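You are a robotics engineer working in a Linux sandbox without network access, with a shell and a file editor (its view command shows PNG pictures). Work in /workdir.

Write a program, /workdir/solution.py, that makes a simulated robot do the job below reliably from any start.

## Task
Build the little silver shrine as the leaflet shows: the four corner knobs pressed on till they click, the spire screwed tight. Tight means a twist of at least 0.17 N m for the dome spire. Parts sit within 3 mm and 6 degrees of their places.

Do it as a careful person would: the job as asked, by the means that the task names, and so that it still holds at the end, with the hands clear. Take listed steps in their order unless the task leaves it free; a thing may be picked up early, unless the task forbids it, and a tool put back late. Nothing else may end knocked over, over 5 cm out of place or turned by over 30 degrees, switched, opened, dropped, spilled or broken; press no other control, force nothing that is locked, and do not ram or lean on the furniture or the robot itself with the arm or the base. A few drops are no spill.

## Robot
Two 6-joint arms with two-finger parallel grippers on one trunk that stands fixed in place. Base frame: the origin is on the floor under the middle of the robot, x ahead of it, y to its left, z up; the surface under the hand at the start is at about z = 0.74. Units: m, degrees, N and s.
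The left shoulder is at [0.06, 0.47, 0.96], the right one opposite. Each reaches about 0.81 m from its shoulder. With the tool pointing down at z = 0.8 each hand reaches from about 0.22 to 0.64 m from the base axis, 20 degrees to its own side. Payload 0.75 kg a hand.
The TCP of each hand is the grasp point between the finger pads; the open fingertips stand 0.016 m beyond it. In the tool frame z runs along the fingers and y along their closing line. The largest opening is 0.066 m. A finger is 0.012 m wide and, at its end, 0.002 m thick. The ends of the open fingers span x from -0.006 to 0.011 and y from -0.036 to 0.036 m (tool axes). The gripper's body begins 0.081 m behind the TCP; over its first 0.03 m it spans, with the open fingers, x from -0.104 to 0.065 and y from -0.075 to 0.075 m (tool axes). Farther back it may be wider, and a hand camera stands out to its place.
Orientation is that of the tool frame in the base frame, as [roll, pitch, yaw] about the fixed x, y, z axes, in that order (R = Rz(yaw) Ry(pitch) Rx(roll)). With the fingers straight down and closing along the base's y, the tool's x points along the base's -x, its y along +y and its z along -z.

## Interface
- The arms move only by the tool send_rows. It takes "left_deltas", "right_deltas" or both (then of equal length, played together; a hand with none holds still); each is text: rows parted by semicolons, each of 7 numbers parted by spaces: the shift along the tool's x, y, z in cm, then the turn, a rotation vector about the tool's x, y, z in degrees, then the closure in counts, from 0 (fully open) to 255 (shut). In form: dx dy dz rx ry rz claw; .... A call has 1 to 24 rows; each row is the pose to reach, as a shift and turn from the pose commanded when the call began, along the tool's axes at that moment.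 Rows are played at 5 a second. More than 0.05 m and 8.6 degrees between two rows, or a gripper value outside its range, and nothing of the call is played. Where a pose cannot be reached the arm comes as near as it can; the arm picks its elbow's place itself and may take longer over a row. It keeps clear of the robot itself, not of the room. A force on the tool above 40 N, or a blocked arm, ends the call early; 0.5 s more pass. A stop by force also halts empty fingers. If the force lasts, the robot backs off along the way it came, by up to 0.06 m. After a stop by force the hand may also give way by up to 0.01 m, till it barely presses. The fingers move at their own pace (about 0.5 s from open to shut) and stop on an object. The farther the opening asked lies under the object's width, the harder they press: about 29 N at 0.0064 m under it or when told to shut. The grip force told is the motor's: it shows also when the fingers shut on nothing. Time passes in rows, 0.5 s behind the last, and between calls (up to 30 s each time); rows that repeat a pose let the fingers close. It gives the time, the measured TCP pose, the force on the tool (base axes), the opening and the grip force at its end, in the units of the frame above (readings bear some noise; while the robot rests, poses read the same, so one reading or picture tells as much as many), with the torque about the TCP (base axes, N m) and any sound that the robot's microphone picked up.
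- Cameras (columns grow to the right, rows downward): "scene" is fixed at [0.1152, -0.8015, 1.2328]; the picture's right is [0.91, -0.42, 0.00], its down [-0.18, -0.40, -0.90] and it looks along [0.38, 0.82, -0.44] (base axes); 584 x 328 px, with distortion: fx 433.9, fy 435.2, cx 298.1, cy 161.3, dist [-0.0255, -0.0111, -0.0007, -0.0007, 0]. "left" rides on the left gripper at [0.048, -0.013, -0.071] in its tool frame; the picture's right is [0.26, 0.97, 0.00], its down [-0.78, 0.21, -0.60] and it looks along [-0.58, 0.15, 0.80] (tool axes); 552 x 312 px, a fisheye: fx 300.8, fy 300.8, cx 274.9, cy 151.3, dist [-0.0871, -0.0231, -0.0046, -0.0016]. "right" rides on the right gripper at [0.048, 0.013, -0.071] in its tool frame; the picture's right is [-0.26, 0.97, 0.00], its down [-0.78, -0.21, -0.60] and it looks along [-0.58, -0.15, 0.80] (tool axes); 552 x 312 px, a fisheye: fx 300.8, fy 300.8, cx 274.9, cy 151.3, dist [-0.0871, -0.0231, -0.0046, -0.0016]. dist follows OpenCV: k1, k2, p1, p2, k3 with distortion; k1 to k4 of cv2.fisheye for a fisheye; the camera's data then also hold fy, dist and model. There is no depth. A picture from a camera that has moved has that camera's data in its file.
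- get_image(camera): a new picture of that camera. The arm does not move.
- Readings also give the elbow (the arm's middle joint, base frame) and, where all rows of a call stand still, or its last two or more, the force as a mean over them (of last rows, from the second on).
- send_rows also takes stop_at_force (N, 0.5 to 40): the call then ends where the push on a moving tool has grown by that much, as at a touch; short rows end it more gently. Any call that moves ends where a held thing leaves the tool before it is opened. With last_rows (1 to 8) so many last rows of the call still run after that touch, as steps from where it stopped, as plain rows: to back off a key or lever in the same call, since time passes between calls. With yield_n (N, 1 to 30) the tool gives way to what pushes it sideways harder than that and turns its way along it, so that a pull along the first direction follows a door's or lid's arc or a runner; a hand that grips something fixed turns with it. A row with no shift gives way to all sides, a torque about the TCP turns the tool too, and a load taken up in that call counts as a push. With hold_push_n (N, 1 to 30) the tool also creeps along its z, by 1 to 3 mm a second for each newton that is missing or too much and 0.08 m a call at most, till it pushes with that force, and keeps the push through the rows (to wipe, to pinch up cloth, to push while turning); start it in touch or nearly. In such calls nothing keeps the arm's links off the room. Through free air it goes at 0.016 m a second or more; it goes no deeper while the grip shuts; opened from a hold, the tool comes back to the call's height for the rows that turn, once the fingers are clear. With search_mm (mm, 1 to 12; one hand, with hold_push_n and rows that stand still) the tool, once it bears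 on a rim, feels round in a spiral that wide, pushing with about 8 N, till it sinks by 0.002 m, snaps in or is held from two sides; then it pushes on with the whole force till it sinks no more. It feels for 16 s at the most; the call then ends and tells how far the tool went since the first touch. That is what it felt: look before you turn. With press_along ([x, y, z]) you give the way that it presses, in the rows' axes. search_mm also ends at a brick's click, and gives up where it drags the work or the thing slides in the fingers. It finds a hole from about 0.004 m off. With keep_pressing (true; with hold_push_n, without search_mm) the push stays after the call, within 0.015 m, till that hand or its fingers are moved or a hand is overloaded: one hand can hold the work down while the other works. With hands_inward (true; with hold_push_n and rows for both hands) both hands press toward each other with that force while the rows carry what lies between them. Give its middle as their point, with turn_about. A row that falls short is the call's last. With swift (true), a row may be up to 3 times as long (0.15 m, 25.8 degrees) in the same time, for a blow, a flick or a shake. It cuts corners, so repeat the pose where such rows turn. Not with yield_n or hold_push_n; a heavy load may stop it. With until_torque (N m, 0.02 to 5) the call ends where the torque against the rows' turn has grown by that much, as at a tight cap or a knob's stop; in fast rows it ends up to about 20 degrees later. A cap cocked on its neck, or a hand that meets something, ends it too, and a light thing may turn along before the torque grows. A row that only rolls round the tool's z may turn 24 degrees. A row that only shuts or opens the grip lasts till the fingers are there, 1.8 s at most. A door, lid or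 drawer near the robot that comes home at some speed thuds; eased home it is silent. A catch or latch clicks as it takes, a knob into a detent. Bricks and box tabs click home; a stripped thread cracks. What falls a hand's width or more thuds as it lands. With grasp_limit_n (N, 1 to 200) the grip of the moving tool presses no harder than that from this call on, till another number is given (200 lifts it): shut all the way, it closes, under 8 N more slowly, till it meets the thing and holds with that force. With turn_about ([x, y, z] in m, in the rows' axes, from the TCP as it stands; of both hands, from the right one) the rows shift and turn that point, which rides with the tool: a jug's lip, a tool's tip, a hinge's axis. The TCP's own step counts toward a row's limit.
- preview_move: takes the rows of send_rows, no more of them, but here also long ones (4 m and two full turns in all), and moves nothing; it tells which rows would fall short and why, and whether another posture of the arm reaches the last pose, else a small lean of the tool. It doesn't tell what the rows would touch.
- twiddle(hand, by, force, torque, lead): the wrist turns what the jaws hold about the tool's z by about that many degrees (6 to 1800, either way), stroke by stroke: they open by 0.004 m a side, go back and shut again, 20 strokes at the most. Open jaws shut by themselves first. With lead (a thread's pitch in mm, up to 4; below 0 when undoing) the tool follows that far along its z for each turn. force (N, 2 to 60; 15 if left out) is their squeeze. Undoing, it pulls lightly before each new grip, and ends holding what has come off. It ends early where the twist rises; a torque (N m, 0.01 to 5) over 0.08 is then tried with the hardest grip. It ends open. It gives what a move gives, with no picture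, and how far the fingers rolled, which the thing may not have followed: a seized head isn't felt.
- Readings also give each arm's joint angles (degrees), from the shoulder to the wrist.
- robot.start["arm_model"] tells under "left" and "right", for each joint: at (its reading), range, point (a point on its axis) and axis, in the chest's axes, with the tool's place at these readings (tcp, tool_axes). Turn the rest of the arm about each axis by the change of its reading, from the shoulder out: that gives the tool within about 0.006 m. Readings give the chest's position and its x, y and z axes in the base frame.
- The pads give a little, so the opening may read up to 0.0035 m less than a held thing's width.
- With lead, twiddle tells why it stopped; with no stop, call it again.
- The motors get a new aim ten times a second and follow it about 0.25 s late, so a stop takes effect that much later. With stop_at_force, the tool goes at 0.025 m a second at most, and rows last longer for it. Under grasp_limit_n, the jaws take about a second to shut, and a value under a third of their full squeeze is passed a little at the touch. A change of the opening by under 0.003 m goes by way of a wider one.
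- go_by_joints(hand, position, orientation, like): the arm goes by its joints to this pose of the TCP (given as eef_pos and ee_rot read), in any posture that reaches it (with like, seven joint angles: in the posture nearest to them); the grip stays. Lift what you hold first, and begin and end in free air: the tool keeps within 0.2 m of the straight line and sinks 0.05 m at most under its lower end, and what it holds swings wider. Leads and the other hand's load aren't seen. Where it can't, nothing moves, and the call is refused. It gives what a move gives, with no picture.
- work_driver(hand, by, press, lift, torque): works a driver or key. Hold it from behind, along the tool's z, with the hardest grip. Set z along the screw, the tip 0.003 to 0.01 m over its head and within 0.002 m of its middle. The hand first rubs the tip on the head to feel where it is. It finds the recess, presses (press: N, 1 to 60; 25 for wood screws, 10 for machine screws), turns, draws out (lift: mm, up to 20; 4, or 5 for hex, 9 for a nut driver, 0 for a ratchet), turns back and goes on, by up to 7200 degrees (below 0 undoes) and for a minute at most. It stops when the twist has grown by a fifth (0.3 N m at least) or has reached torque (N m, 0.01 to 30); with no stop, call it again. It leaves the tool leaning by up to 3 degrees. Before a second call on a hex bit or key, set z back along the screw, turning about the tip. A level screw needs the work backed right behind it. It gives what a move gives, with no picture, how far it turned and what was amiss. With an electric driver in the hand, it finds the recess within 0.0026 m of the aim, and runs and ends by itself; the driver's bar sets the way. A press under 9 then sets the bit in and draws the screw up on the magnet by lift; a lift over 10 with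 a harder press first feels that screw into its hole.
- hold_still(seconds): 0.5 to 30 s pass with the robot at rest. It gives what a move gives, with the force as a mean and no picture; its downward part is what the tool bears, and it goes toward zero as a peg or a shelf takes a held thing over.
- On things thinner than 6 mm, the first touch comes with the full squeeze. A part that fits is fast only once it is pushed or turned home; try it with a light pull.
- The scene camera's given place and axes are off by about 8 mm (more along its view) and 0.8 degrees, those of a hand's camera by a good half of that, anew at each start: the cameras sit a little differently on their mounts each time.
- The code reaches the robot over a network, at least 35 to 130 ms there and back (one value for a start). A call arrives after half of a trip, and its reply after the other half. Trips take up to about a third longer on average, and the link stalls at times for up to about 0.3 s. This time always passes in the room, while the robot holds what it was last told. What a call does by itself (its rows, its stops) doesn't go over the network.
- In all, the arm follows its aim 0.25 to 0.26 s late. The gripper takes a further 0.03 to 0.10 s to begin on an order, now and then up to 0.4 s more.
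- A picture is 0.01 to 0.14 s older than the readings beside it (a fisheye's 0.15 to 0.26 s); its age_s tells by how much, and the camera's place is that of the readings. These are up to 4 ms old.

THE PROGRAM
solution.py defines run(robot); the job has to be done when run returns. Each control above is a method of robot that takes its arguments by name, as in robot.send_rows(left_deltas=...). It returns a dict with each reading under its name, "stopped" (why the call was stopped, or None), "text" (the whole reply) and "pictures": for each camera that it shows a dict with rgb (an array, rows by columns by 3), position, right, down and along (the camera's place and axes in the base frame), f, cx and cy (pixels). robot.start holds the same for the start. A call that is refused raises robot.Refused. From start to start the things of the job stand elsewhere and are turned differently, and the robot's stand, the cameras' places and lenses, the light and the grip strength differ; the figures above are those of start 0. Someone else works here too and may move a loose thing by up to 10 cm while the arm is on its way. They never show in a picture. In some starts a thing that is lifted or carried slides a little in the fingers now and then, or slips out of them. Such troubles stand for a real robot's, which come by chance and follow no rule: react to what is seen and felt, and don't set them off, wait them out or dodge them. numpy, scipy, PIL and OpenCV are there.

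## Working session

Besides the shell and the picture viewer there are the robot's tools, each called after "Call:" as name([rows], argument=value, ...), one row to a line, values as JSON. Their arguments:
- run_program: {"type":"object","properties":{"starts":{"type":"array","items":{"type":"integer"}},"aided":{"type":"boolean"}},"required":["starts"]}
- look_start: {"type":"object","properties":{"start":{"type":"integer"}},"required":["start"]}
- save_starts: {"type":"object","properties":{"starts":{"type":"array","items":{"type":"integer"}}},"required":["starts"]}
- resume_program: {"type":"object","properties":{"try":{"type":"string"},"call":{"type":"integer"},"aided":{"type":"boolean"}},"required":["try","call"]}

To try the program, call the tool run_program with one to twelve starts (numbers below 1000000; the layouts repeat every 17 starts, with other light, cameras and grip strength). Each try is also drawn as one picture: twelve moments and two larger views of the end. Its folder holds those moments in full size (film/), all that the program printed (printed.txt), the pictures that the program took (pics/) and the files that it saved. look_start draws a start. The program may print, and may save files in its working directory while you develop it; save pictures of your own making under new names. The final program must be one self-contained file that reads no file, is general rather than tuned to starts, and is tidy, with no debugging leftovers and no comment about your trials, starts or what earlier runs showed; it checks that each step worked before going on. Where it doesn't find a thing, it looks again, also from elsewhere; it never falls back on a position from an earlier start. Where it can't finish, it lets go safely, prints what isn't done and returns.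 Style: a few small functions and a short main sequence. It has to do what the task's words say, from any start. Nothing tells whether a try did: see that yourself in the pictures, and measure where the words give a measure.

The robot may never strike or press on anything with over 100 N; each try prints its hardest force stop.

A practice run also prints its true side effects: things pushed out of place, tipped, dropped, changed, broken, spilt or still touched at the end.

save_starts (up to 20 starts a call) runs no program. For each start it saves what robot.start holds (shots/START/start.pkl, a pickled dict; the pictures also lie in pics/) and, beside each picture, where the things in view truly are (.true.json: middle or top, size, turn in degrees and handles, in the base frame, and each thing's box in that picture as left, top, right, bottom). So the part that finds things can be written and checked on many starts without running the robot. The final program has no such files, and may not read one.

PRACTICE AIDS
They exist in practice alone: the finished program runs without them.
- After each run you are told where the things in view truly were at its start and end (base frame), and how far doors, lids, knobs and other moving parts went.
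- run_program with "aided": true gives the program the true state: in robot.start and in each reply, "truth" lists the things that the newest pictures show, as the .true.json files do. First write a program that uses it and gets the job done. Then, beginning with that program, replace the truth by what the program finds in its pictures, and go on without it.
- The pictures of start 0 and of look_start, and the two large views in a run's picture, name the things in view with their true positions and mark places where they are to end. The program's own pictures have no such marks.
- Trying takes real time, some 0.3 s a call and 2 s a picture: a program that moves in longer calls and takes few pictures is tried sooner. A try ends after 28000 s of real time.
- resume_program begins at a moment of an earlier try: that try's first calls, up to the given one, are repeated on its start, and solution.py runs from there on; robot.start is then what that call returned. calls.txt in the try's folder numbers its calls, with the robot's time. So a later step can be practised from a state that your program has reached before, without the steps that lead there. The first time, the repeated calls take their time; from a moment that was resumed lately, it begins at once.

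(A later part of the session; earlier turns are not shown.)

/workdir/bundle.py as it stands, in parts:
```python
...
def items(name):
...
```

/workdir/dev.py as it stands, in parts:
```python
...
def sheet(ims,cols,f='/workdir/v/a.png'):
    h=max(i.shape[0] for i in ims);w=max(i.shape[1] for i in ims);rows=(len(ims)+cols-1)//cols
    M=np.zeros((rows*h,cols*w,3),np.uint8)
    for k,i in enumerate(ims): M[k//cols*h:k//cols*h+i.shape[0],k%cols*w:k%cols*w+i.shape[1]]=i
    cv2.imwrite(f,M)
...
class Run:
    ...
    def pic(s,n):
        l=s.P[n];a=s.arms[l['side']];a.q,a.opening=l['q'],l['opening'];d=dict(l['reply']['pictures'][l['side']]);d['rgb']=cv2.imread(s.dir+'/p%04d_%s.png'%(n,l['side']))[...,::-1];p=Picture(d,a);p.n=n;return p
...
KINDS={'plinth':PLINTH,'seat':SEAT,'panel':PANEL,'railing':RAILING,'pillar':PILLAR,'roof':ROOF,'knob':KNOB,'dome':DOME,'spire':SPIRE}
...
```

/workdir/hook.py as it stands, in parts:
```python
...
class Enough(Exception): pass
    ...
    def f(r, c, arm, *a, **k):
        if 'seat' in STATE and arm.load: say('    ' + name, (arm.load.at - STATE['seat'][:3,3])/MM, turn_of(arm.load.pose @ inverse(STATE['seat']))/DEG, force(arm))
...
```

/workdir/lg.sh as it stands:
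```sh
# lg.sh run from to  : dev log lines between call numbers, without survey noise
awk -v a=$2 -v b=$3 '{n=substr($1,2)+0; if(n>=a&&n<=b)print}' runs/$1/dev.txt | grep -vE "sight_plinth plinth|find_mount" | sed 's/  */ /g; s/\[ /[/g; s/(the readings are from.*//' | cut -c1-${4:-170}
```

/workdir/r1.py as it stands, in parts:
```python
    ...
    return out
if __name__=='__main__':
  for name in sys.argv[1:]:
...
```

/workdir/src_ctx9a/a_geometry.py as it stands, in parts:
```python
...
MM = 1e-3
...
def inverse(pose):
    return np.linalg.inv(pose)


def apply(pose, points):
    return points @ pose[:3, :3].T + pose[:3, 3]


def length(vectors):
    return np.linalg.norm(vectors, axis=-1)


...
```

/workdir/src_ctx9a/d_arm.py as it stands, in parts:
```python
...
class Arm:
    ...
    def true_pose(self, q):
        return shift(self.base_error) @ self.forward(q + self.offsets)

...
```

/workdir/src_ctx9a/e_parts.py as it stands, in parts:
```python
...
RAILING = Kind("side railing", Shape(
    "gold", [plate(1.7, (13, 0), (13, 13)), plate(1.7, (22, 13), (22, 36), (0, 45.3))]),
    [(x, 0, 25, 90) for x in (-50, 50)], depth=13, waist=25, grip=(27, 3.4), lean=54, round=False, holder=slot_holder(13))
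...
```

View /workdir/v/a.png

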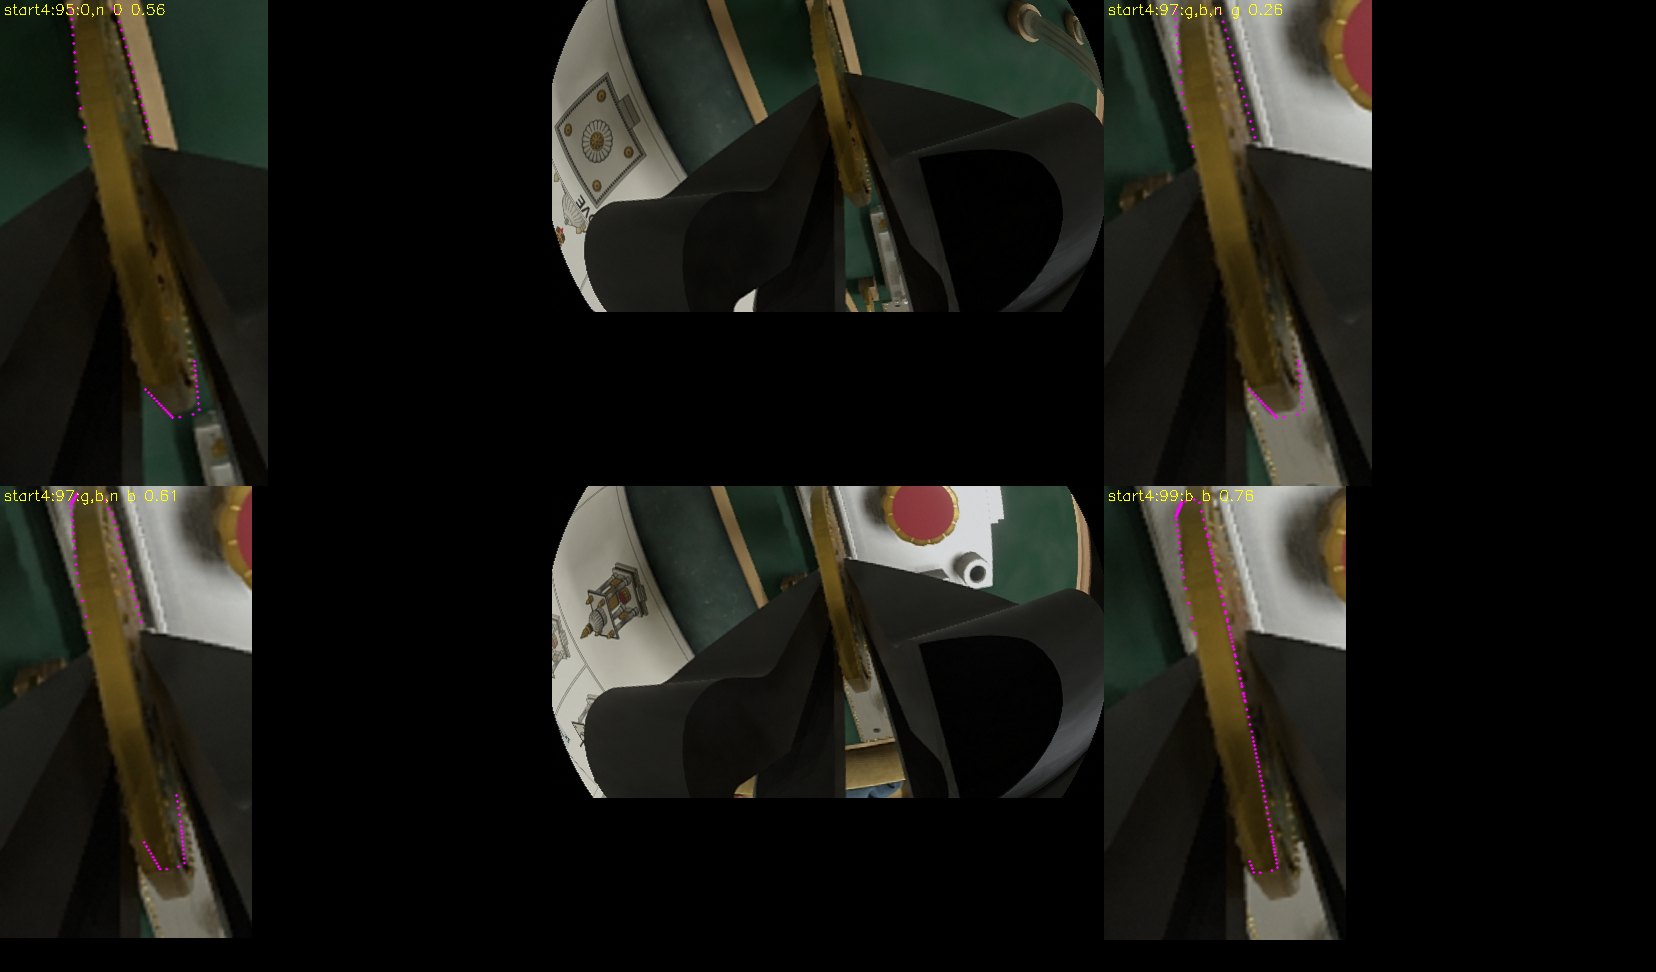

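```bash
cd /workdir; cat st2.py; cat > st2.py <<'E'
# in-hand: truth centre in tool frame (relative to first held picture) vs estimate
import sys
from dev import *
for d in sorted(glob.glob('runs/%s*/log.pkl'%sys.argv[1])):
    R=Run(d.split('/')[1]);out=[];cur=None
    fits={}
    for l in R.L:
        if l['call']=='tag' and l['name']=='fit' and length(l['pose'][:3,3])<.2 and l['kind']:fits.setdefault(l['pic'],[]).append(l)
    cps=[l['n'] for l in R.L if l.get('name')=='checkpoint']
    last=None
    for n,F in fits.items():
        l=R.P[n];a=R.arms[l['side']];T=a.true_pose(l['q']);k=KINDS[F[0]['kind'].split()[-1]];mid=(k.low+k.high)/2
        ts=[t for t in l['reply'].get('truth',[]) if KINDS.get(t['name'].split()[-1]) is k]
        if not ts:continue
        t=min(ts,key=lambda t:length(np.array(t['centre'])-T[:3,3]));c=apply(inverse(T),np.array(t['centre']))
        b=max(F,key=lambda f:f['score']);b=b if b['score']>max(.25,F[0]['score'])+.15 else F[0];e=apply(b['pose'],mid);g=apply(F[0]['guess'],mid)
        seg=sum(c_<n for c_ in cps)
        if seg!=last:c0,e0,last=c,g,seg
        if length(c-c0)>.005 or length(e-g)>.003:print(d.split('/')[1][4:],n,k.name,'true',((c-c0)/MM).round(),'tilt',t['tilt'],'est',((e-e0)/MM).round(),'s %.2f %.2f'%(F[0]['score'],b['score']))
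E
python3 st2.py 016
```

```text
import sys
from dev import *
for d in sorted(glob.glob('runs/%s_*'%sys.argv[1])):
    R=Run(d[5:]);prev=None;out=[]
    for l in R.L:
        if l['call']=='tag' and l['name']=='checkpoint':prev=None
        if l['call']=='tag' and l['name']=='fit' and l['who']=='see_held':
            if prev and prev[0]==l['pic']:continue
            P=R.P[l['pic']];a=R.arms[P['side']];tool=a.true_pose(P['q']);k=KINDS[l['kind'].split()[-1]]
            bel=apply(tool@l['pose'],(k.low+k.high)/2)
            T=[t for t in P['reply']['truth'] if t['name'].split()[-1]==l['kind'].split()[-1]]
            if not T:continue
            t=min(T,key=lambda t:length(np.array(t['centre'])-bel));e=(np.array(t['centre'])-bel)/MM
            if prev and (abs(e[2]-prev[1][2])>3 or l['score']<0.35 or abs(P['opening']-prev[2])>0.5*MM):
                print(d[5:],l['pic'],l['kind'],'score %.2f->%.2f'%(prev[3],l['score']),'err',prev[1].round(),e.round(),'tilt',prev[4],t['tilt'],'open %.1f %.1f'%(prev[2]/MM,P['opening']/MM))
            prev=(l['pic'],e,P['opening'],l['score'],t['tilt'])
start12 96 arched panel true [-7.  3. -1.] tilt 2 est [-1.  1. -0.] s 0.17 0.17
start12 98 arched panel true [-8.  3. -0.] tilt 1 est [-1.  1. -0.] s 0.22 0.22
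start12 164 side railing true [0. 0. 0.] tilt 1 est [0. 0. 5.] s 0.46 0.66
start12 196 pillar true [ 7.  7. -1.] tilt 1 est [-1. -0. -0.] s 0.58 0.58
start12 198 pillar true [ 8.  8. -1.] tilt 1 est [-1. -0. -0.] s 0.52 0.52
start12 224 pillar true [-3.  5. -2.] tilt 0 est [ 0. -0. -0.] s 0.50 0.50
start12 226 pillar true [-3.  5. -2.] tilt 1 est [ 0. -0. -0.] s 0.47 0.47
start12 255 pillar true [ 9.  3. -2.] tilt 1 est [-0. -0. -1.] s 0.37 0.37
start12 257 pillar true [ 8.  2. -2.] tilt 1 est [-0. -0. -1.] s 0.50 0.50
start12 344 corner knob true [ 8.  6. -4.] tilt 1 est [-2. -1. -2.] s 0.22 0.22
start12 346 corner knob true [ 8.  6. -3.] tilt 1 est [-2. -1. -2.] s 0.13 0.13
start12 454 corner knob true [ 6. -7.  1.] tilt 0 est [-0. -0. -0.] s 0.39 0.39
start12 456 corner knob true [ 6. -7.  1.] tilt 1 est [-0. -1.  0.] s 0.44 0.66
start12 471 corner knob true [ 6. -7.  1.] tilt 12 est [-0. -1.  0.] s 0.61 0.61
start12 473 corner knob true [ 5. -7.  2.] tilt 12 est [-0. -0.  0.] s 0.56 0.56
start12 488 corner knob true [ 7. -7.  1.] tilt 0 est [ 0. -0. -0.] s 0.79 0.79
start12 490 corner knob true [ 7. -7.  2.] tilt 1 est [ 1. -0. -0.] s 0.85 0.85
start12 605 corner knob true [ 3.  2. -3.] tilt 1 est [ 1. -0. -0.] s 0.55 0.55
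start12 607 corner knob true [ 3.  2. -3.] tilt 1 est [ 1. -0. -0.] s 0.57 0.57
start12 662 dome true [-1.  6. -0.] tilt 1 est [ 0.  0. -2.] s 0.72 0.72
start12 684 dome true [0. 0. 0.] tilt 1 est [ 3. -0.  4.] s 0.66 0.66
start12 728 spire true [0. 0. 0.] tilt 1 est [ 5. -0.  3.] s 0.23 0.90
start15 112 arched panel true [-7.  4.  1.] tilt 1 est [ 1.  1. -0.] s 0.23 0.23
start15 114 arched panel true [-6.  4.  1.] tilt 1 est [ 0.  1. -0.] s 0.25 0.25
start15 144 side railing true [-2. -1. -1.] tilt 1 est [-5. -2.  1.] s 0.34 0.51
start15 195 side railing true [4. 2. 2.] tilt 1 est [-3. -0. -2.] s 0.26 0.43
start15 197 side railing true [2. 1. 8.] tilt 10 est [-3.  0. -1.] s 0.46 0.46
start15 234 side railing true [1. 1. 5.] tilt 2 est [-2.  0. -1.] s 0.31 0.31
start15 236 side railing true [0. 2. 6.] tilt 1 est [-4. -0.  2.] s 0.32 0.51
start15 266 pillar true [13.  4.  1.] tilt 3 est [-0. -0.  1.] s 0.63 0.63
start15 268 pillar true [12.  5.  0.] tilt 0 est [-0. -0.  1.] s 0.56 0.56
start15 296 pillar true [12. -0.  1.] tilt 1 est [ 0. -0.  1.] s 0.61 0.61
start15 298 pillar true [12. -0.  1.] tilt 1 est [-0. -0.  1.] s 0.59 0.59
start15 408 roof true [-4.  8.  4.] tilt 0 est [-0. -0. -0.] s 0.62 0.62
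start15 410 roof true [-3.  8.  4.] tilt 0 est [-0. -0. -0.] s 0.72 0.72
start15 440 corner knob true [8. 9. 1.] tilt 0 est [-1. -0. -0.] s 0.40 0.40
start15 442 corner knob true [ 8.  8. -1.] tilt 0 est [-1. -0. -1.] s 0.54 0.54
start15 468 corner knob true [12. -7. -1.] tilt 1 est [-0. -0. -0.] s 0.64 0.64
start15 470 corner knob true [12. -6. -1.] tilt 1 est [-0. -0. -0.] s 0.57 0.57
start15 520 corner knob true [-6.  2. -0.] tilt 2 est [-0. -0. -0.] s 0.81 0.81
start15 522 corner knob true [-6.  2.  0.] tilt 1 est [ 0. -0. -1.] s 0.79 0.79
start15 588 spire true [-10.  -8.  -3.] tilt 1 est [-0.  0. -1.] s 0.74 0.74
start16 80 lotus seat true [ 2.  3. -6.] tilt 2 est [ 1. -0.  0.] s 0.60 0.60
start16 82 lotus seat true [ 2.  2. -6.] tilt 1 est [ 2. -0.  0.] s 0.62 0.62
start16 109 arched panel true [12. 11.  1.] tilt 1 est [-0.  0.  0.] s 0.36 0.36
start16 111 arched panel true [12. 11.  1.] tilt 0 est [-0.  1.  0.] s 0.33 0.33
start16 134 side railing true [0. 0. 0.] tilt 2 est [-3.  0.  3.] s 0.41 0.60
start16 137 side railing true [-13.   1.  -7.] tilt 3 est [-4. -0.  3.] s 0.54 0.54
start16 139 side railing true [-13.   1.  -8.] tilt 4 est [-4. -0.  3.] s 0.51 0.51
start16 167 side railing true [4. 9. 1.] tilt 1 est [ 0.  0. -0.] s 0.20 0.20
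start16 169 side railing true [4. 9. 2.] tilt 1 est [-2.  0. -0.] s 0.28 0.48
start16 213 side railing true [ 5.  9. -1.] tilt 18 est [0. 0. 1.] s 0.24 0.41
start16 215 side railing true [ 4. 10.  1.] tilt 3 est [0. 0. 1.] s 0.27 0.27
start16 245 pillar true [  8. -12.  -1.] tilt 1 est [ 0.  0. -1.] s 0.45 0.45
start16 247 pillar true [  8. -12.  -1.] tilt 1 est [ 0. -0. -1.] s 0.43 0.43
start16 275 pillar true [11. -3.  0.] tilt 1 est [ 1. -0. -1.] s 0.54 0.54
start16 277 pillar true [12. -3. -0.] tilt 1 est [ 1. -0. -1.] s 0.48 0.48
start16 307 pillar true [  3. -10.   0.] tilt 1 est [ 0. -0. -1.] s 0.40 0.40
start16 309 pillar true [  3. -10.   1.] tilt 1 est [ 0. -0. -1.] s 0.35 0.35
start16 335 pillar true [ 5. -1. -1.] tilt 2 est [-1. -0. -0.] s 0.53 0.53
start16 337 pillar true [ 6. -0. -1.] tilt 1 est [-0. -0. -1.] s 0.45 0.45
start16 375 roof true [ 2.  5. -0.] tilt 0 est [0. 0. 1.] s 0.69 0.69
start16 439 roof true [ 8. -0.  2.] tilt 1 est [1. 0. 0.] s 0.63 0.63
start16 441 roof true [ 7. -0.  2.] tilt 1 est [1. 0. 0.] s 0.67 0.67
start16 469 corner knob true [  3. -15.   1.] tilt 0 est [ 1. -0.  1.] s 0.06 0.06
start16 471 corner knob true [  4. -16.   1.] tilt 1 est [ 1. -0.  1.] s 0.08 0.08
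start16 503 corner knob true [14.  1.  1.] tilt 1 est [-0. -0.  1.] s 0.79 0.79
start16 505 corner knob true [15.  1.  1.] tilt 1 est [-0. -0.  1.] s 0.73 0.73
start16 533 corner knob true [ -0. -11.   2.] tilt 1 est [ 1. -0.  1.] s 0.65 0.65
start16 535 corner knob true [ -0. -12.   1.] tilt 2 est [ 1. -0.  1.] s 0.61 0.61
start16 561 corner knob true [ 5. -1. -0.] tilt 1 est [ 1. -0.  1.] s 0.68 0.68
start16 656 spire true [3. 4. 1.] tilt 0 est [-0. -0.  1.] s 0.81 0.81
start2 131 side railing true [0. 0. 0.] tilt 4 est [-6. -2.  7.] s 0.44 0.66
start2 167 side railing true [4. 3. 6.] tilt 2 est [-1. -0. -0.] s 0.20 0.20
start2 169 side railing true [3. 3. 6.] tilt 2 est [-1. -0. -1.] s 0.18 0.18
start2 203 pillar true [0. 0. 0.] tilt 5 est [1. 1. 9.] s 0.32 0.73
start2 358 corner knob true [ 1. -5.  1.] tilt 1 est [-2. -1. -1.] s 0.44 0.44
start2 416 corner knob true [ 1. -5.  1.] tilt 2 est [-2. -1. -2.] s 0.28 0.28
start3 131 side railing true [-3.  2. -1.] tilt 1 est [-6. -2.  7.] s 0.41 0.66
start3 276 pillar true [-5.  0. -1.] tilt 1 est [-0. -0. -2.] s 0.55 0.55
start3 400 corner knob true [-3. -4. -2.] tilt 1 est [-0. -0.  0.] s 0.09 0.09
start3 418 corner knob true [-2. -4. -3.] tilt 4 est [-1. -0.  0.] s 0.59 0.59
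start3 420 corner knob true [-2. -4. -3.] tilt 4 est [-1. -0. -1.] s 0.79 0.79
start4 97 arched panel true [-0. -2. -1.] tilt 0 est [-3. -1. 10.] s 0.26 0.61
start4 99 arched panel true [-1. -1. -1.] tilt 2 est [-6. -3. 12.] s 0.43 0.76
start4 216 arched panel true [ 1. -1. -2.] tilt 1 est [-3. -3. 10.] s 0.24 0.77
start5 126 side railing true [-1.  0.  1.] tilt 0 est [-9. -2.  9.] s 0.36 0.54
start5 183 pillar true [0. 0. 0.] tilt 0 est [0. 0. 8.] s 0.38 0.65
start5 443 corner knob true [ 7.  1. -1.] tilt 61 est [-3. -0. -8.] s 0.12 0.66
start5 445 corner knob true [ 6.  2. -1.] tilt 62 est [-2.  0. -8.] s 0.57 0.57
start5 458 corner knob true [7. 1. 1.] tilt 116 est [-1. -0. -7.] s 0.48 0.48
start5 460 corner knob true [7. 2. 0.] tilt 116 est [-1. -1. -7.] s 0.55 0.55
start6 87 lotus seat true [ 0. 14.  2.] tilt 1 est [ 1. -0. -2.] s 0.64 0.64
start6 89 lotus seat true [-0. 14.  2.] tilt 1 est [ 1. -0. -2.] s 0.59 0.59
start6 114 arched panel true [-5. 11.  0.] tilt 1 est [-0. -0.  0.] s 0.38 0.38
start6 116 arched panel true [-5. 11.  0.] tilt 2 est [-0. -0.  0.] s 0.35 0.35
start6 193 side railing true [-12.  12. -10.] tilt 12 est [-0. -1.  0.] s 0.60 0.60
start6 195 side railing true [-13.  11. -10.] tilt 12 est [-0. -1.  1.] s 0.74 0.74
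start6 249 side railing true [-16.   5.   2.] tilt 1 est [0. 0. 1.] s 0.39 0.39
start6 251 side railing true [-17.   6.   1.] tilt 1 est [0. 0. 1.] s 0.49 0.49
start6 283 pillar true [  2. -16.   0.] tilt 2 est [ 1.  0. -1.] s 0.56 0.56
start6 285 pillar true [  3. -15.   1.] tilt 2 est [ 1. -0. -1.] s 0.54 0.54
start6 315 pillar true [ -8. -12.  -1.] tilt 1 est [-1. -0. -1.] s 0.58 0.58
start6 317 pillar true [ -8. -12.  -1.] tilt 1 est [-1. -0. -1.] s 0.55 0.55
start6 398 pillar true [ 6. -4.  1.] tilt 2 est [-1. -0. -1.] s 0.58 0.58
start6 400 pillar true [ 6. -4.  1.] tilt 2 est [-1. -0. -1.] s 0.43 0.43
start6 465 roof true [1. 7. 6.] tilt 1 est [-2. -0.  4.] s 0.82 0.82
start6 490 roof true [-1.  1.  3.] tilt 1 est [ 0. -0.  2.] s 0.70 0.70
start6 543 corner knob true [ -6. -13.  -2.] tilt 5 est [-1. -0. -1.] s 0.25 0.25
start6 545 corner knob true [ -6. -14.  -3.] tilt 2 est [-1. -0. -1.] s 0.35 0.35
start6 554 corner knob true [ -7. -14.  -2.] tilt 2 est [-1. -0. -1.] s 0.26 0.26
start6 556 corner knob true [ -5. -14.  -3.] tilt 2 est [-1. -0. -1.] s 0.45 0.45
start6 569 corner knob true [ -6. -14.  -3.] tilt 2 est [-0. -0. -0.] s 0.12 0.12
start6 571 corner knob true [ -6. -13.  -2.] tilt 2 est [-0. -0. -0.] s 0.10 0.10
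start6 585 corner knob true [  5. -10.  -1.] tilt 1 est [-1. -0. -1.] s 1.00 1.00
start6 653 corner knob true [ 6. -5. -2.] tilt 0 est [-0. -0. -1.] s 0.00 0.00
start6 655 corner knob true [ 6. -5. -3.] tilt 1 est [ 1. -0. -0.] s 0.08 0.08
start6 666 corner knob true [ 6. -5. -2.] tilt 0 est [-0. -0. -1.] s 0.00 0.00
start6 668 corner knob true [ 6. -5. -2.] tilt 0 est [ 1. -0. -0.] s 0.07 0.07
start6 677 corner knob true [ 6. -5. -2.] tilt 0 est [-0. -0. -1.] s 0.00 0.00
start6 679 corner knob true [ 6. -5. -3.] tilt 0 est [ 1. -0. -0.] s 0.08 0.08
start6 693 corner knob true [-4.  2. -2.] tilt 1 est [-0. -0. -2.] s 1.00 1.00
start7 95 arched panel true [5. 4. 2.] tilt 1 est [-0.  1.  1.] s 0.20 0.20
start7 97 arched panel true [6. 4. 2.] tilt 1 est [-1.  1.  1.] s 0.25 0.25
start7 182 pillar true [ 0. -7.  0.] tilt 1 est [-0. -0. -1.] s 0.39 0.39
start7 184 pillar true [-0. -6.  0.] tilt 1 est [-1. -0. -1.] s 0.44 0.44
start7 213 pillar true [-2. -7.  1.] tilt 1 est [ 1. -0. -1.] s 0.54 0.54
start7 215 pillar true [-1. -6.  1.] tilt 1 est [ 1. -0. -1.] s 0.55 0.55
start7 298 roof true [ 2. -3.  5.] tilt 1 est [-1. -0.  5.] s 0.75 0.75
start7 355 corner knob true [ 5. -8.  2.] tilt 1 est [-0. -0.  0.] s 0.35 0.35
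start7 357 corner knob true [ 4. -7.  2.] tilt 1 est [-0. -0.  0.] s 0.47 0.47
start7 383 corner knob true [-3. -6.  2.] tilt 0 est [-1. -0.  0.] s 0.43 0.43
start7 385 corner knob true [-3. -6.  2.] tilt 1 est [-1. -0.  0.] s 0.54 0.54
start7 437 corner knob true [0. 0. 0.] tilt 87 est [ 3. -0. -0.] s 0.75 0.75
```

```bash
cd /workdir; cat > h1.py <<'E'
from dev import *
import sys
def held_sets(pat,kinds):
    for d in sorted(glob.glob('runs/%s*/log.pkl'%pat)):
        R=Run(d.split('/')[1]);fits={}
        for l in R.L:
            if l['call']=='tag' and l['name']=='fit' and length(l['pose'][:3,3])<.2 and l['kind'] and KINDS.get(l['kind'].split()[-1]) in kinds:fits.setdefault(l['pic'],[]).append(l)
        cps=[l['n'] for l in R.L if l.get('name')=='checkpoint'];segs={}
        for n,F in fits.items():segs.setdefault(sum(c<n for c in cps),[]).append((n,F))
        for seg in segs.values():yield d.split('/')[1],R,seg
if __name__=='__main__':
    ims=[]
    for name,R,seg in held_sets('016',[RAILING]):
        if name.split('start')[1] not in sys.argv[1:]:continue
        for n,F in seg[:2]:
            p=R.pic(n);im=p.rgb[0:200,230:340,::-1].astype(np.uint8);im=cv2.resize(im,None,fx=2,fy=2,interpolation=cv2.INTER_CUBIC);cv2.putText(im,name[9:]+':%d'%n,(3,14),0,.5,(0,255,255),1);ims.append(im)
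    sheet(ims,8)
E
python3 h1.py 2 3 5 15 16 12
```

```text
(no output)
```

View /workdir/v/a.png

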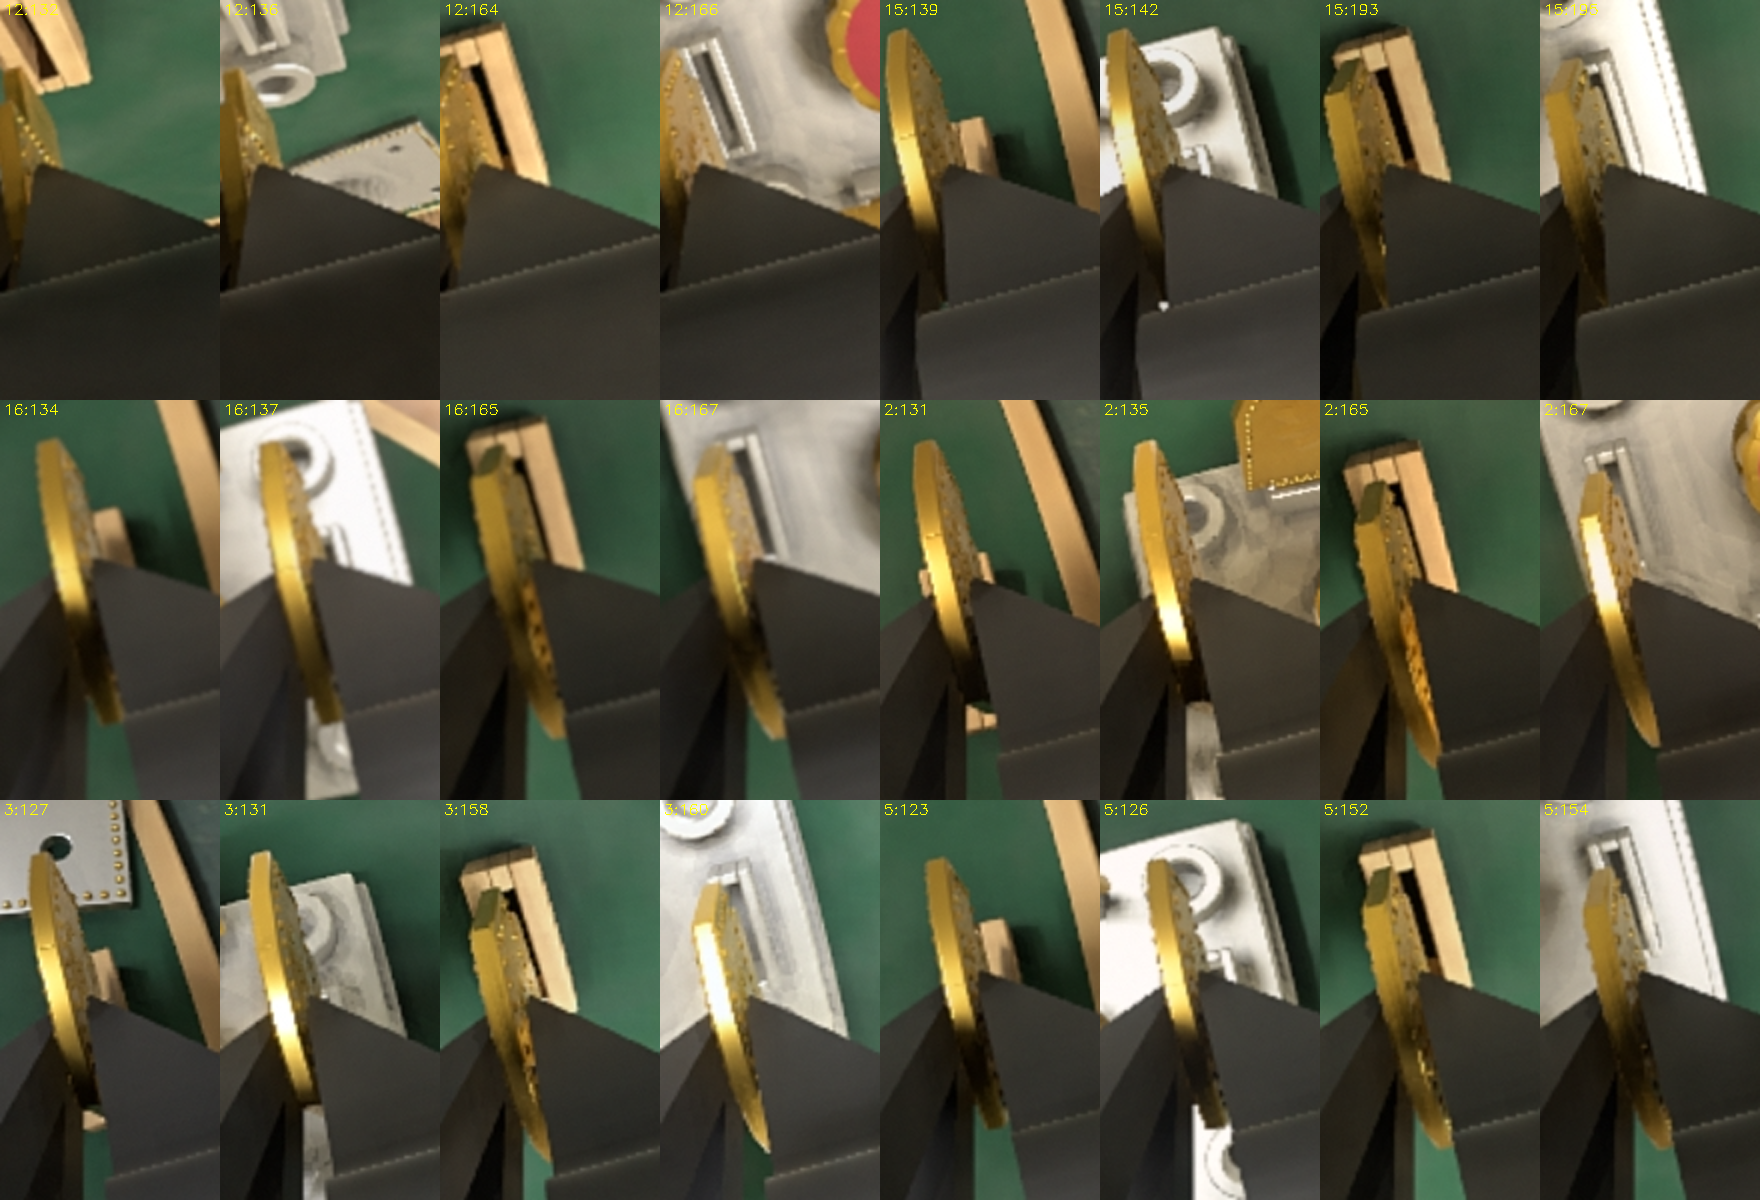

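```bash
cd /workdir; cat > lg2.sh <<'E'
# lg2.sh run from to : like lg.sh but only first+best in-hand fit, and only the last touch of each peck
bash lg.sh $1 $2 $3 ${4:-140} | awk '{ if ($2=="fit_from" && $1==last) next; if ($2=="fit_from") last=$1; print }' | grep -vE " (slide|line_up) " | sed 's/corner //; s/side //; s/arched //'
E
bash lg2.sh 016_start16 150 232; bash lg2.sh 016_start15 124 250
```

```text
[151] see_base plinth 0.55 0.53 [0.52 -0.65 -1.41 0.43 0.22 -0.07]
[151] see_built railing 0.57 0.67 [-0.64 -0.6 -0.08 0.22 -0.19 0.21]
[151] seated [0.363, -0.138, 0.796] TRUE [0.365, -0.133, 0.799] y46.0 t0 TRUE [0.407, -0.162, 0.771] y136.0 t0
[151] == railing right onto plinth from [577. -442. 752.] to [434. -208. 772.] cost 4.3 skew 0 lean 0/0 t=292 cpu 0
[153] fit_from railing 0.88 0.56 [-3.72 -1.61 -0.04 0.05 -0.06 0.17]
[153] loose [0.573, -0.444, 0.775] TRUE [0.58, -0.435, 0.775] y-90.0 t0
[162] shut 2.4 [0.58 -0. -0.17 -0.26 0.54 -0.44] [-6.5 -1.5 0.5]
[164] lifted [0.11 -0.29 24.15 -0.3 0.54 -0.43]
[165] fit_from railing 0.59 0.39 [0.68 0.31 0.05 -0.37 0.11 -0.03]
[165] held at [3.25 0.13 12.5 ] open 2.4
[167] fit_from railing 0.20 0.38 [-0.24 -0.02 -0.15 -0.03 -0.05 0.28]
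[167] held at [3.25 0.13 12.5 ] open 2.4
[167] see_base plinth 0.61 0.25 [0.51 -0.01 1.6 0.73 -0.45 0.19]
[169] fit_from railing 0.28 0.39 [-0.25 0.16 -0.04 0.04 -0.38 0.58]
[169] held at [1.24 0.2 12.48] open 2.4
[169] see_base plinth 0.62 0.24 [-0.27 0.12 0.19 -0.01 -0.12 -0.02]
[169] start [6.25 5.69 23.12] [9.01 -9.31 0.96] [1.3 0.5 -0.1]
[175] dip [1.07 0.35 16.69] [8.86 -8.19 1.03] [-6.3 -3.8 9.9]
[176] feel_down [2.13 1.47 15.95] [9.15 -8.47 1.04] [1. 0.6 17. ]
[183] dip [2.01 2.22 11.35] [-0.4 0.78 0.16] [-3. -2.6 4.6]
[184] feel_down [2.4 2.61 11. ] [-0.26 0.64 0.17] [0.9 0.7 9.1]
[189] dip [-1.92 -0.67 12.65] [-0.32 0.3 0.55] [-1.8 -2.1 6. ]
[190] feel_down [-0.69 0.07 12.26] [-0.11 -0.05 0.58] [5.8 5.2 14.9]
[193] dip [0.99 1.99 11.75] [-0.48 0.55 0.01] [1. 0.5 5.9]
[194] feel_down [1.87 2.58 11.2 ] [-0.34 0.41 0.01] [4.5 3.6 13.8]
[198] dip [-1.07 -0.95 12.65] [-0.33 0.42 -0.07] [-4.9 -4.2 4.8]
[199] feel_down [-0.32 -0.32 12.1 ] [-0.26 0.2 -0.05] [4.5 3.4 15.5]
[204] dip [-0.67 0.57 12.04] [-0.41 0.34 0.04] [-1.5 -1.7 5.9]
[205] feel_down [0.31 0.96 11.79] [-0.26 0.2 0.05] [1.5 -0.6 11.9]
[208] dip [2.02 -0.88 16.38] [-0.2 0.14 0.03] [-0.6 -1.2 9.7]
[210] feel_down [0.48 0.46 11.52] [-0.26 0.5 0.1 ] [-3.9 -2.2 15.1]
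[211] feel_down [1.81 1.69 10.52] [-0.05 0.14 0.13] [0.2 0.3 17.3]
[211] sink False
[213] fit_from railing 0.24 0.33 [-0.06 -0.17 -0.13 -0.04 -0.03 0.01]
[213] held at [2.9 0.05 13.03] open 2.4
[213] see_base plinth 0.57 0.24 [-1.07 0.34 0.02 0.73 0.47 -0.15]
[215] fit_from railing 0.27 0.39 [-0.24 0.16 0.1 0.01 0.05 0.15]
[215] held at [2.9 0.05 13.03] open 2.4
[215] see_base plinth 0.65 0.23 [1.37 -0.44 0.33 0.03 -0.37 0.18]
[215] start [-2.32 1.45 21.59] [0.09 0.32 -0.09] [3.6 2. -0.8]
[221] dip [0.41 0.86 11.36] [-0.38 0.69 -0.09] [0.2 1.8 2.5]
[224] feel_down [0.43 1.08 2.81] [-0.3 0.49 -0.15] [2. -0.3 13.9]
[225] feel_down [0.53 1.08 2.71] [-0.3 0.49 -0.15] [1.3 -0.4 16.7]
[226] lean [0.57 1.14 2.69] [-0.22 0.42 -0.15] [0.5 -0.1 14.4]
[226] sink True
[230] see_base plinth 0.51 0.33 [-0.19 -1.14 0.99 0.39 -0.27 -0.21]
[230] see_built railing 0.71 0.63 [0.56 -0.91 -0.2 -1.01 -0.97 -1.28]
[230] seated [0.434, -0.21, 0.798] TRUE [0.437, -0.203, 0.799] y-134.0 t0 TRUE [0.407, -0.162, 0.771] y136.0 t0
[230] == pillar right onto plinth from [372. -405. 752.] to [458. -181. 776.] cost 0.6 skew 0 lean 0/0 t=390 cpu 2
[232] fit_from pillar 0.88 0.89 [-0.5 -0.89 -0.59 0.14 -0.23 -0.06]
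[232] loose [0.371, -0.406, 0.808] TRUE [0.375, -0.4, 0.81] y-90.0 t0
[124] see_base plinth 0.81 0.33 [0.37 -0.73 -0.01 -0.13 0.07 0.02]
[124] see_built panel 0.52 0.63 [-0.16 0.08 -0.06 -0.3 -0.06 -0.62]
[124] seated [0.446, -0.16, 0.821] TRUE [0.452, -0.161, 0.82] y-166.0 t0 TRUE [0.464, -0.208, 0.771] y14.0 t0
[124] == railing right onto plinth from [584. -85. 752.] to [504. -187. 777.] cost 21.8 skew 0 lean 37/37 t=251 cpu 1
[126] fit_from railing 0.75 0.66 [-3.16 2.34 0.31 -0.02 0.12 0.18]
[126] loose [0.581, -0.083, 0.775] TRUE [0.59, -0.085, 0.775] y-90.0 t0
[136] shut 2.4 [-0.27 -0.56 0.4 0.23 0.08 0.52] [2.1 1.6 1.2]
[138] heave [2.39 1.16 21.37 0.08 0.22 0.76] [9.5 4.8 -0.4] open 2.4
[138] lifted [2.01 0.88 21.73 0.32 0.3 1.28]
[139] fit_from railing 0.52 0.53 [-0.34 0.08 -0.2 -0.21 -0.01 -0.23]
[139] held at [2.15 -0.05 13.7 ] open 2.4
[142] fit_from railing 0.39 0.53 [-0.39 -0.09 -0.3 -0.14 -0.17 -0.04]
[142] held at [1.83 -0.21 13.43] open 2.4
[142] see_base plinth 0.71 0.35 [-1.35 -0.21 0.68 -0.81 -0.2 0.02]
[144] fit_from railing 0.34 0.53 [-0.18 0.08 -0.07 -0.11 -0.06 0.05]
[144] held at [-2.29 -1.77 14.7 ] open 2.4
[144] see_base plinth 0.71 0.39 [0.11 0.03 0.25 -0.28 0.02 0.07]
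[144] start [-2.52 -4.98 17.47] [-3.13 1.55 0.94] [-4.1 -1.9 -1.9]
[150] dip [-0.76 -0.26 8.04] [-3.47 1.66 1.35] [-6.6 -2.6 3.3]
[151] feel_down [0.06 0.44 7.96] [-3.21 1.36 1.41] [3.5 0.3 6.2]
[154] dip [0.74 0.01 9.89] [-0.18 0.81 -0.08] [-0.6 -0.7 2.7]
[156] feel_down [1.47 1.55 8.02] [0.28 0.55 -0.04] [2.2 0. 7. ]
[157] feel_down [2.06 2.22 7.77] [0.5 0.5 -0.21] [-1.7 -2.3 10.5]
[161] dip [-2.9 -0.96 9.24] [-0.29 0.94 0.23] [-5.1 -1. 1.3]
[163] feel_down [-3.01 0.19 7.39] [0.33 1.02 0.32] [-3. -3.3 7.5]
[164] feel_down [-2.37 0.66 7.21] [0.44 0.96 0.36] [-3.2 -3.5 8.9]
[168] dip [-1.45 0.64 7.31] [-0.49 1.41 0.12] [-9.9 -2.4 2.1]
[169] feel_down [-0.61 1.4 7.52] [-0.03 1.15 0.06] [3. -1.2 7.9]
[172] dip [-2.21 -2.54 9.28] [-0.72 0.97 0. ] [-6.3 -1.9 2.3]
[175] feel_down [-1.95 -2.63 4.83] [-0.59 0.9 0.02] [-1.3 -2.4 5.9]
[176] feel_down [-1.78 -3.38 -2.14] [-0.59 0.97 -0.04] [2. 0.7 2.8]
[177] lean [-1.65 -3.76 -5.27] [-0.86 0.77 -0.07] [5.2 0.7 8.8]
[177] sink True
[181] see_base plinth 0.72 0.54 [-0.12 0.29 -0.09 -0.26 0.12 0.21]
[181] see_built railing 0.54 0.59 [-0.75 -0.86 -0.25 -0.1 0.91 -0.68]
[181] seated [0.503, -0.187, 0.8] TRUE [0.511, -0.187, 0.799] y-77.0 t0 TRUE [0.464, -0.208, 0.771] y14.0 t0
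[181] == railing right onto plinth from [576. -437. 752.] to [406. -211. 778.] cost 4.4 skew 0 lean 0/0 t=335 cpu 0
[184] fit_from railing 0.86 0.72 [-3. 2. 0.68 -0.06 0.47 0.15]
[184] loose [0.573, -0.434, 0.775] TRUE [0.58, -0.435, 0.775] y-90.0 t0
[190] shut 2.7 [1.03 -0.32 1.73 -0.41 0.4 -0.19] [-6.8 0.2 -0.2]
[192] lifted [1.02 -0.73 24.64 -0.49 0.21 -0.12]
[193] fit_from railing 0.63 0.37 [-0.04 -0.02 -0.31 -0.22 0.3 -0.16]
[193] held at [2.08 -0.12 14.51] open 2.7
[195] fit_from railing 0.26 0.36 [-0.16 -0. -0.07 -0.03 -0.02 0.11]
[195] held at [0.17 -0.46 13.29] open 2.7
[195] see_base plinth 0.78 0.34 [1.24 1.33 -0.58 -0.38 -0.05 -0.32]
[197] fit_from railing 0.46 0.32 [-0.37 0.69 0.71 0.12 -0.8 0.55]
[197] held at [0.17 0.33 14.07] open 2.7
[197] see_base plinth 0.76 0.32 [0.14 0.23 -0.18 0.02 -0.26 0.01]
[197] start [-0.91 -2.03 22.67] [0.79 0.17 -0.68] [-2.8 -3.2 -1.2]
[201] dip [3.56 2.18 21.27] [0.67 -0.24 -0.1 ] [-4.9 -4.4 15. ]
[203] feel_down [6.77 -1.18 17.68] [-0.08 -0.67 0.16] [-1.7 -4.1 19.5]
[204] feel_down [7.62 -1.14 17.37] [-0.33 -1.12 0.24] [-4.6 -2.7 22.8]
[209] dip [4.17 -2.57 9. ] [-2.87 -3.47 3.56] [18.9 9.2 1.4]
[210] feel_down [5.47 -2.69 8.17] [-2.8 -3.96 3.56] [7.6 5.4 4.4]
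[213] dip [0.43 1.32 17.8 ] [-0.38 -0.12 0.55] [-4.1 -2.8 11.5]
[214] feel_down [1.1 1.14 17.69] [-0.45 -0.34 0.69] [-0.4 2.2 17.9]
[216] dip [1.95 2.66 17.89] [-0.56 -0.25 0.78] [-5.7 -4. 10.9]
[217] feel_down [3.18 2.97 17.36] [-0.62 -0.57 0.74] [-2.6 -0.8 19.3]
[220] dip [0.21 -0.45 17.54] [-0.94 -0.43 1.09] [-5.2 -4.5 11.4]
[221] feel_down [1.46 0.15 17.61] [-0.9 -0.62 1.13] [-1.8 0.9 19.3]
[225] dip [0.34 2.9 17.75] [-1.24 -0.38 1.69] [-5.7 -6.5 10.7]
[226] feel_down [0.94 2.92 17.64] [-1.32 -0.5 1.81] [-3. -0.1 16.2]
[231] dip [2.3 -0.39 17.58] [-1.6 -0.65 1.53] [-4.7 -3.8 10.1]
[232] feel_down [3.35 -0.29 17.25] [-1.57 -0.85 1.57] [-0.1 1.8 18.1]
[232] sink False
[234] fit_from railing 0.31 0.33 [0.54 0.01 0.17 0. -0.54 0.13]
[234] held at [0.96 0.36 14.3 ] open 2.5
[234] see_base plinth 0.74 0.34 [-1.86 -0.45 -0.04 -0.21 -0.23 0.45]
[236] fit_from railing 0.32 0.32 [-0.16 -0.02 -0.05 -0.02 -0.45 0.09]
[236] held at [-0.23 -0.29 16.87] open 2.5
[236] see_base plinth 0.75 0.32 [0.02 0.03 0.06 -0.16 -0.07 -0.23]
[236] start [1.47 3.21 21.07] [5.04 1.66 0.02] [2.5 2.1 -1.8]
[240] dip [-0.64 1.58 12.31] [4.38 2.54 0.15] [-5.5 -3.3 3.5]
[243] feel_down [-0.83 1.85 1.66] [4.1 2.76 0.05] [-0.5 2.5 8.8]
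[244] lean [-0.73 2.06 1.55] [4.02 2.65 0.18] [-1.6 -1. 9.6]
[244] sink True
[248] see_base plinth 0.78 0.35 [0.11 0. 0.09 0.07 -0.76 0.27]
[248] see_built railing 0.84 0.62 [1.6 0.31 0.28 0.26 -0.67 0.16]
[248] seated [0.405, -0.211, 0.799] TRUE [0.412, -0.212, 0.799] y-76.0 t0 TRUE [0.463, -0.208, 0.771] y14.0 t0
[248] == pillar right onto plinth from [439. -400. 752.] to [490. -150. 778.] cost 1.2 skew 0 lean 0/0 t=424 cpu 1
[250] fit_from pillar 0.89 1.00 [-0.59 0.09 0.99 -0.4 0.92 -0.3 ]
[250] loose [0.439, -0.4, 0.81] TRUE [0.445, -0.4, 0.81] y-90.0 t0
```

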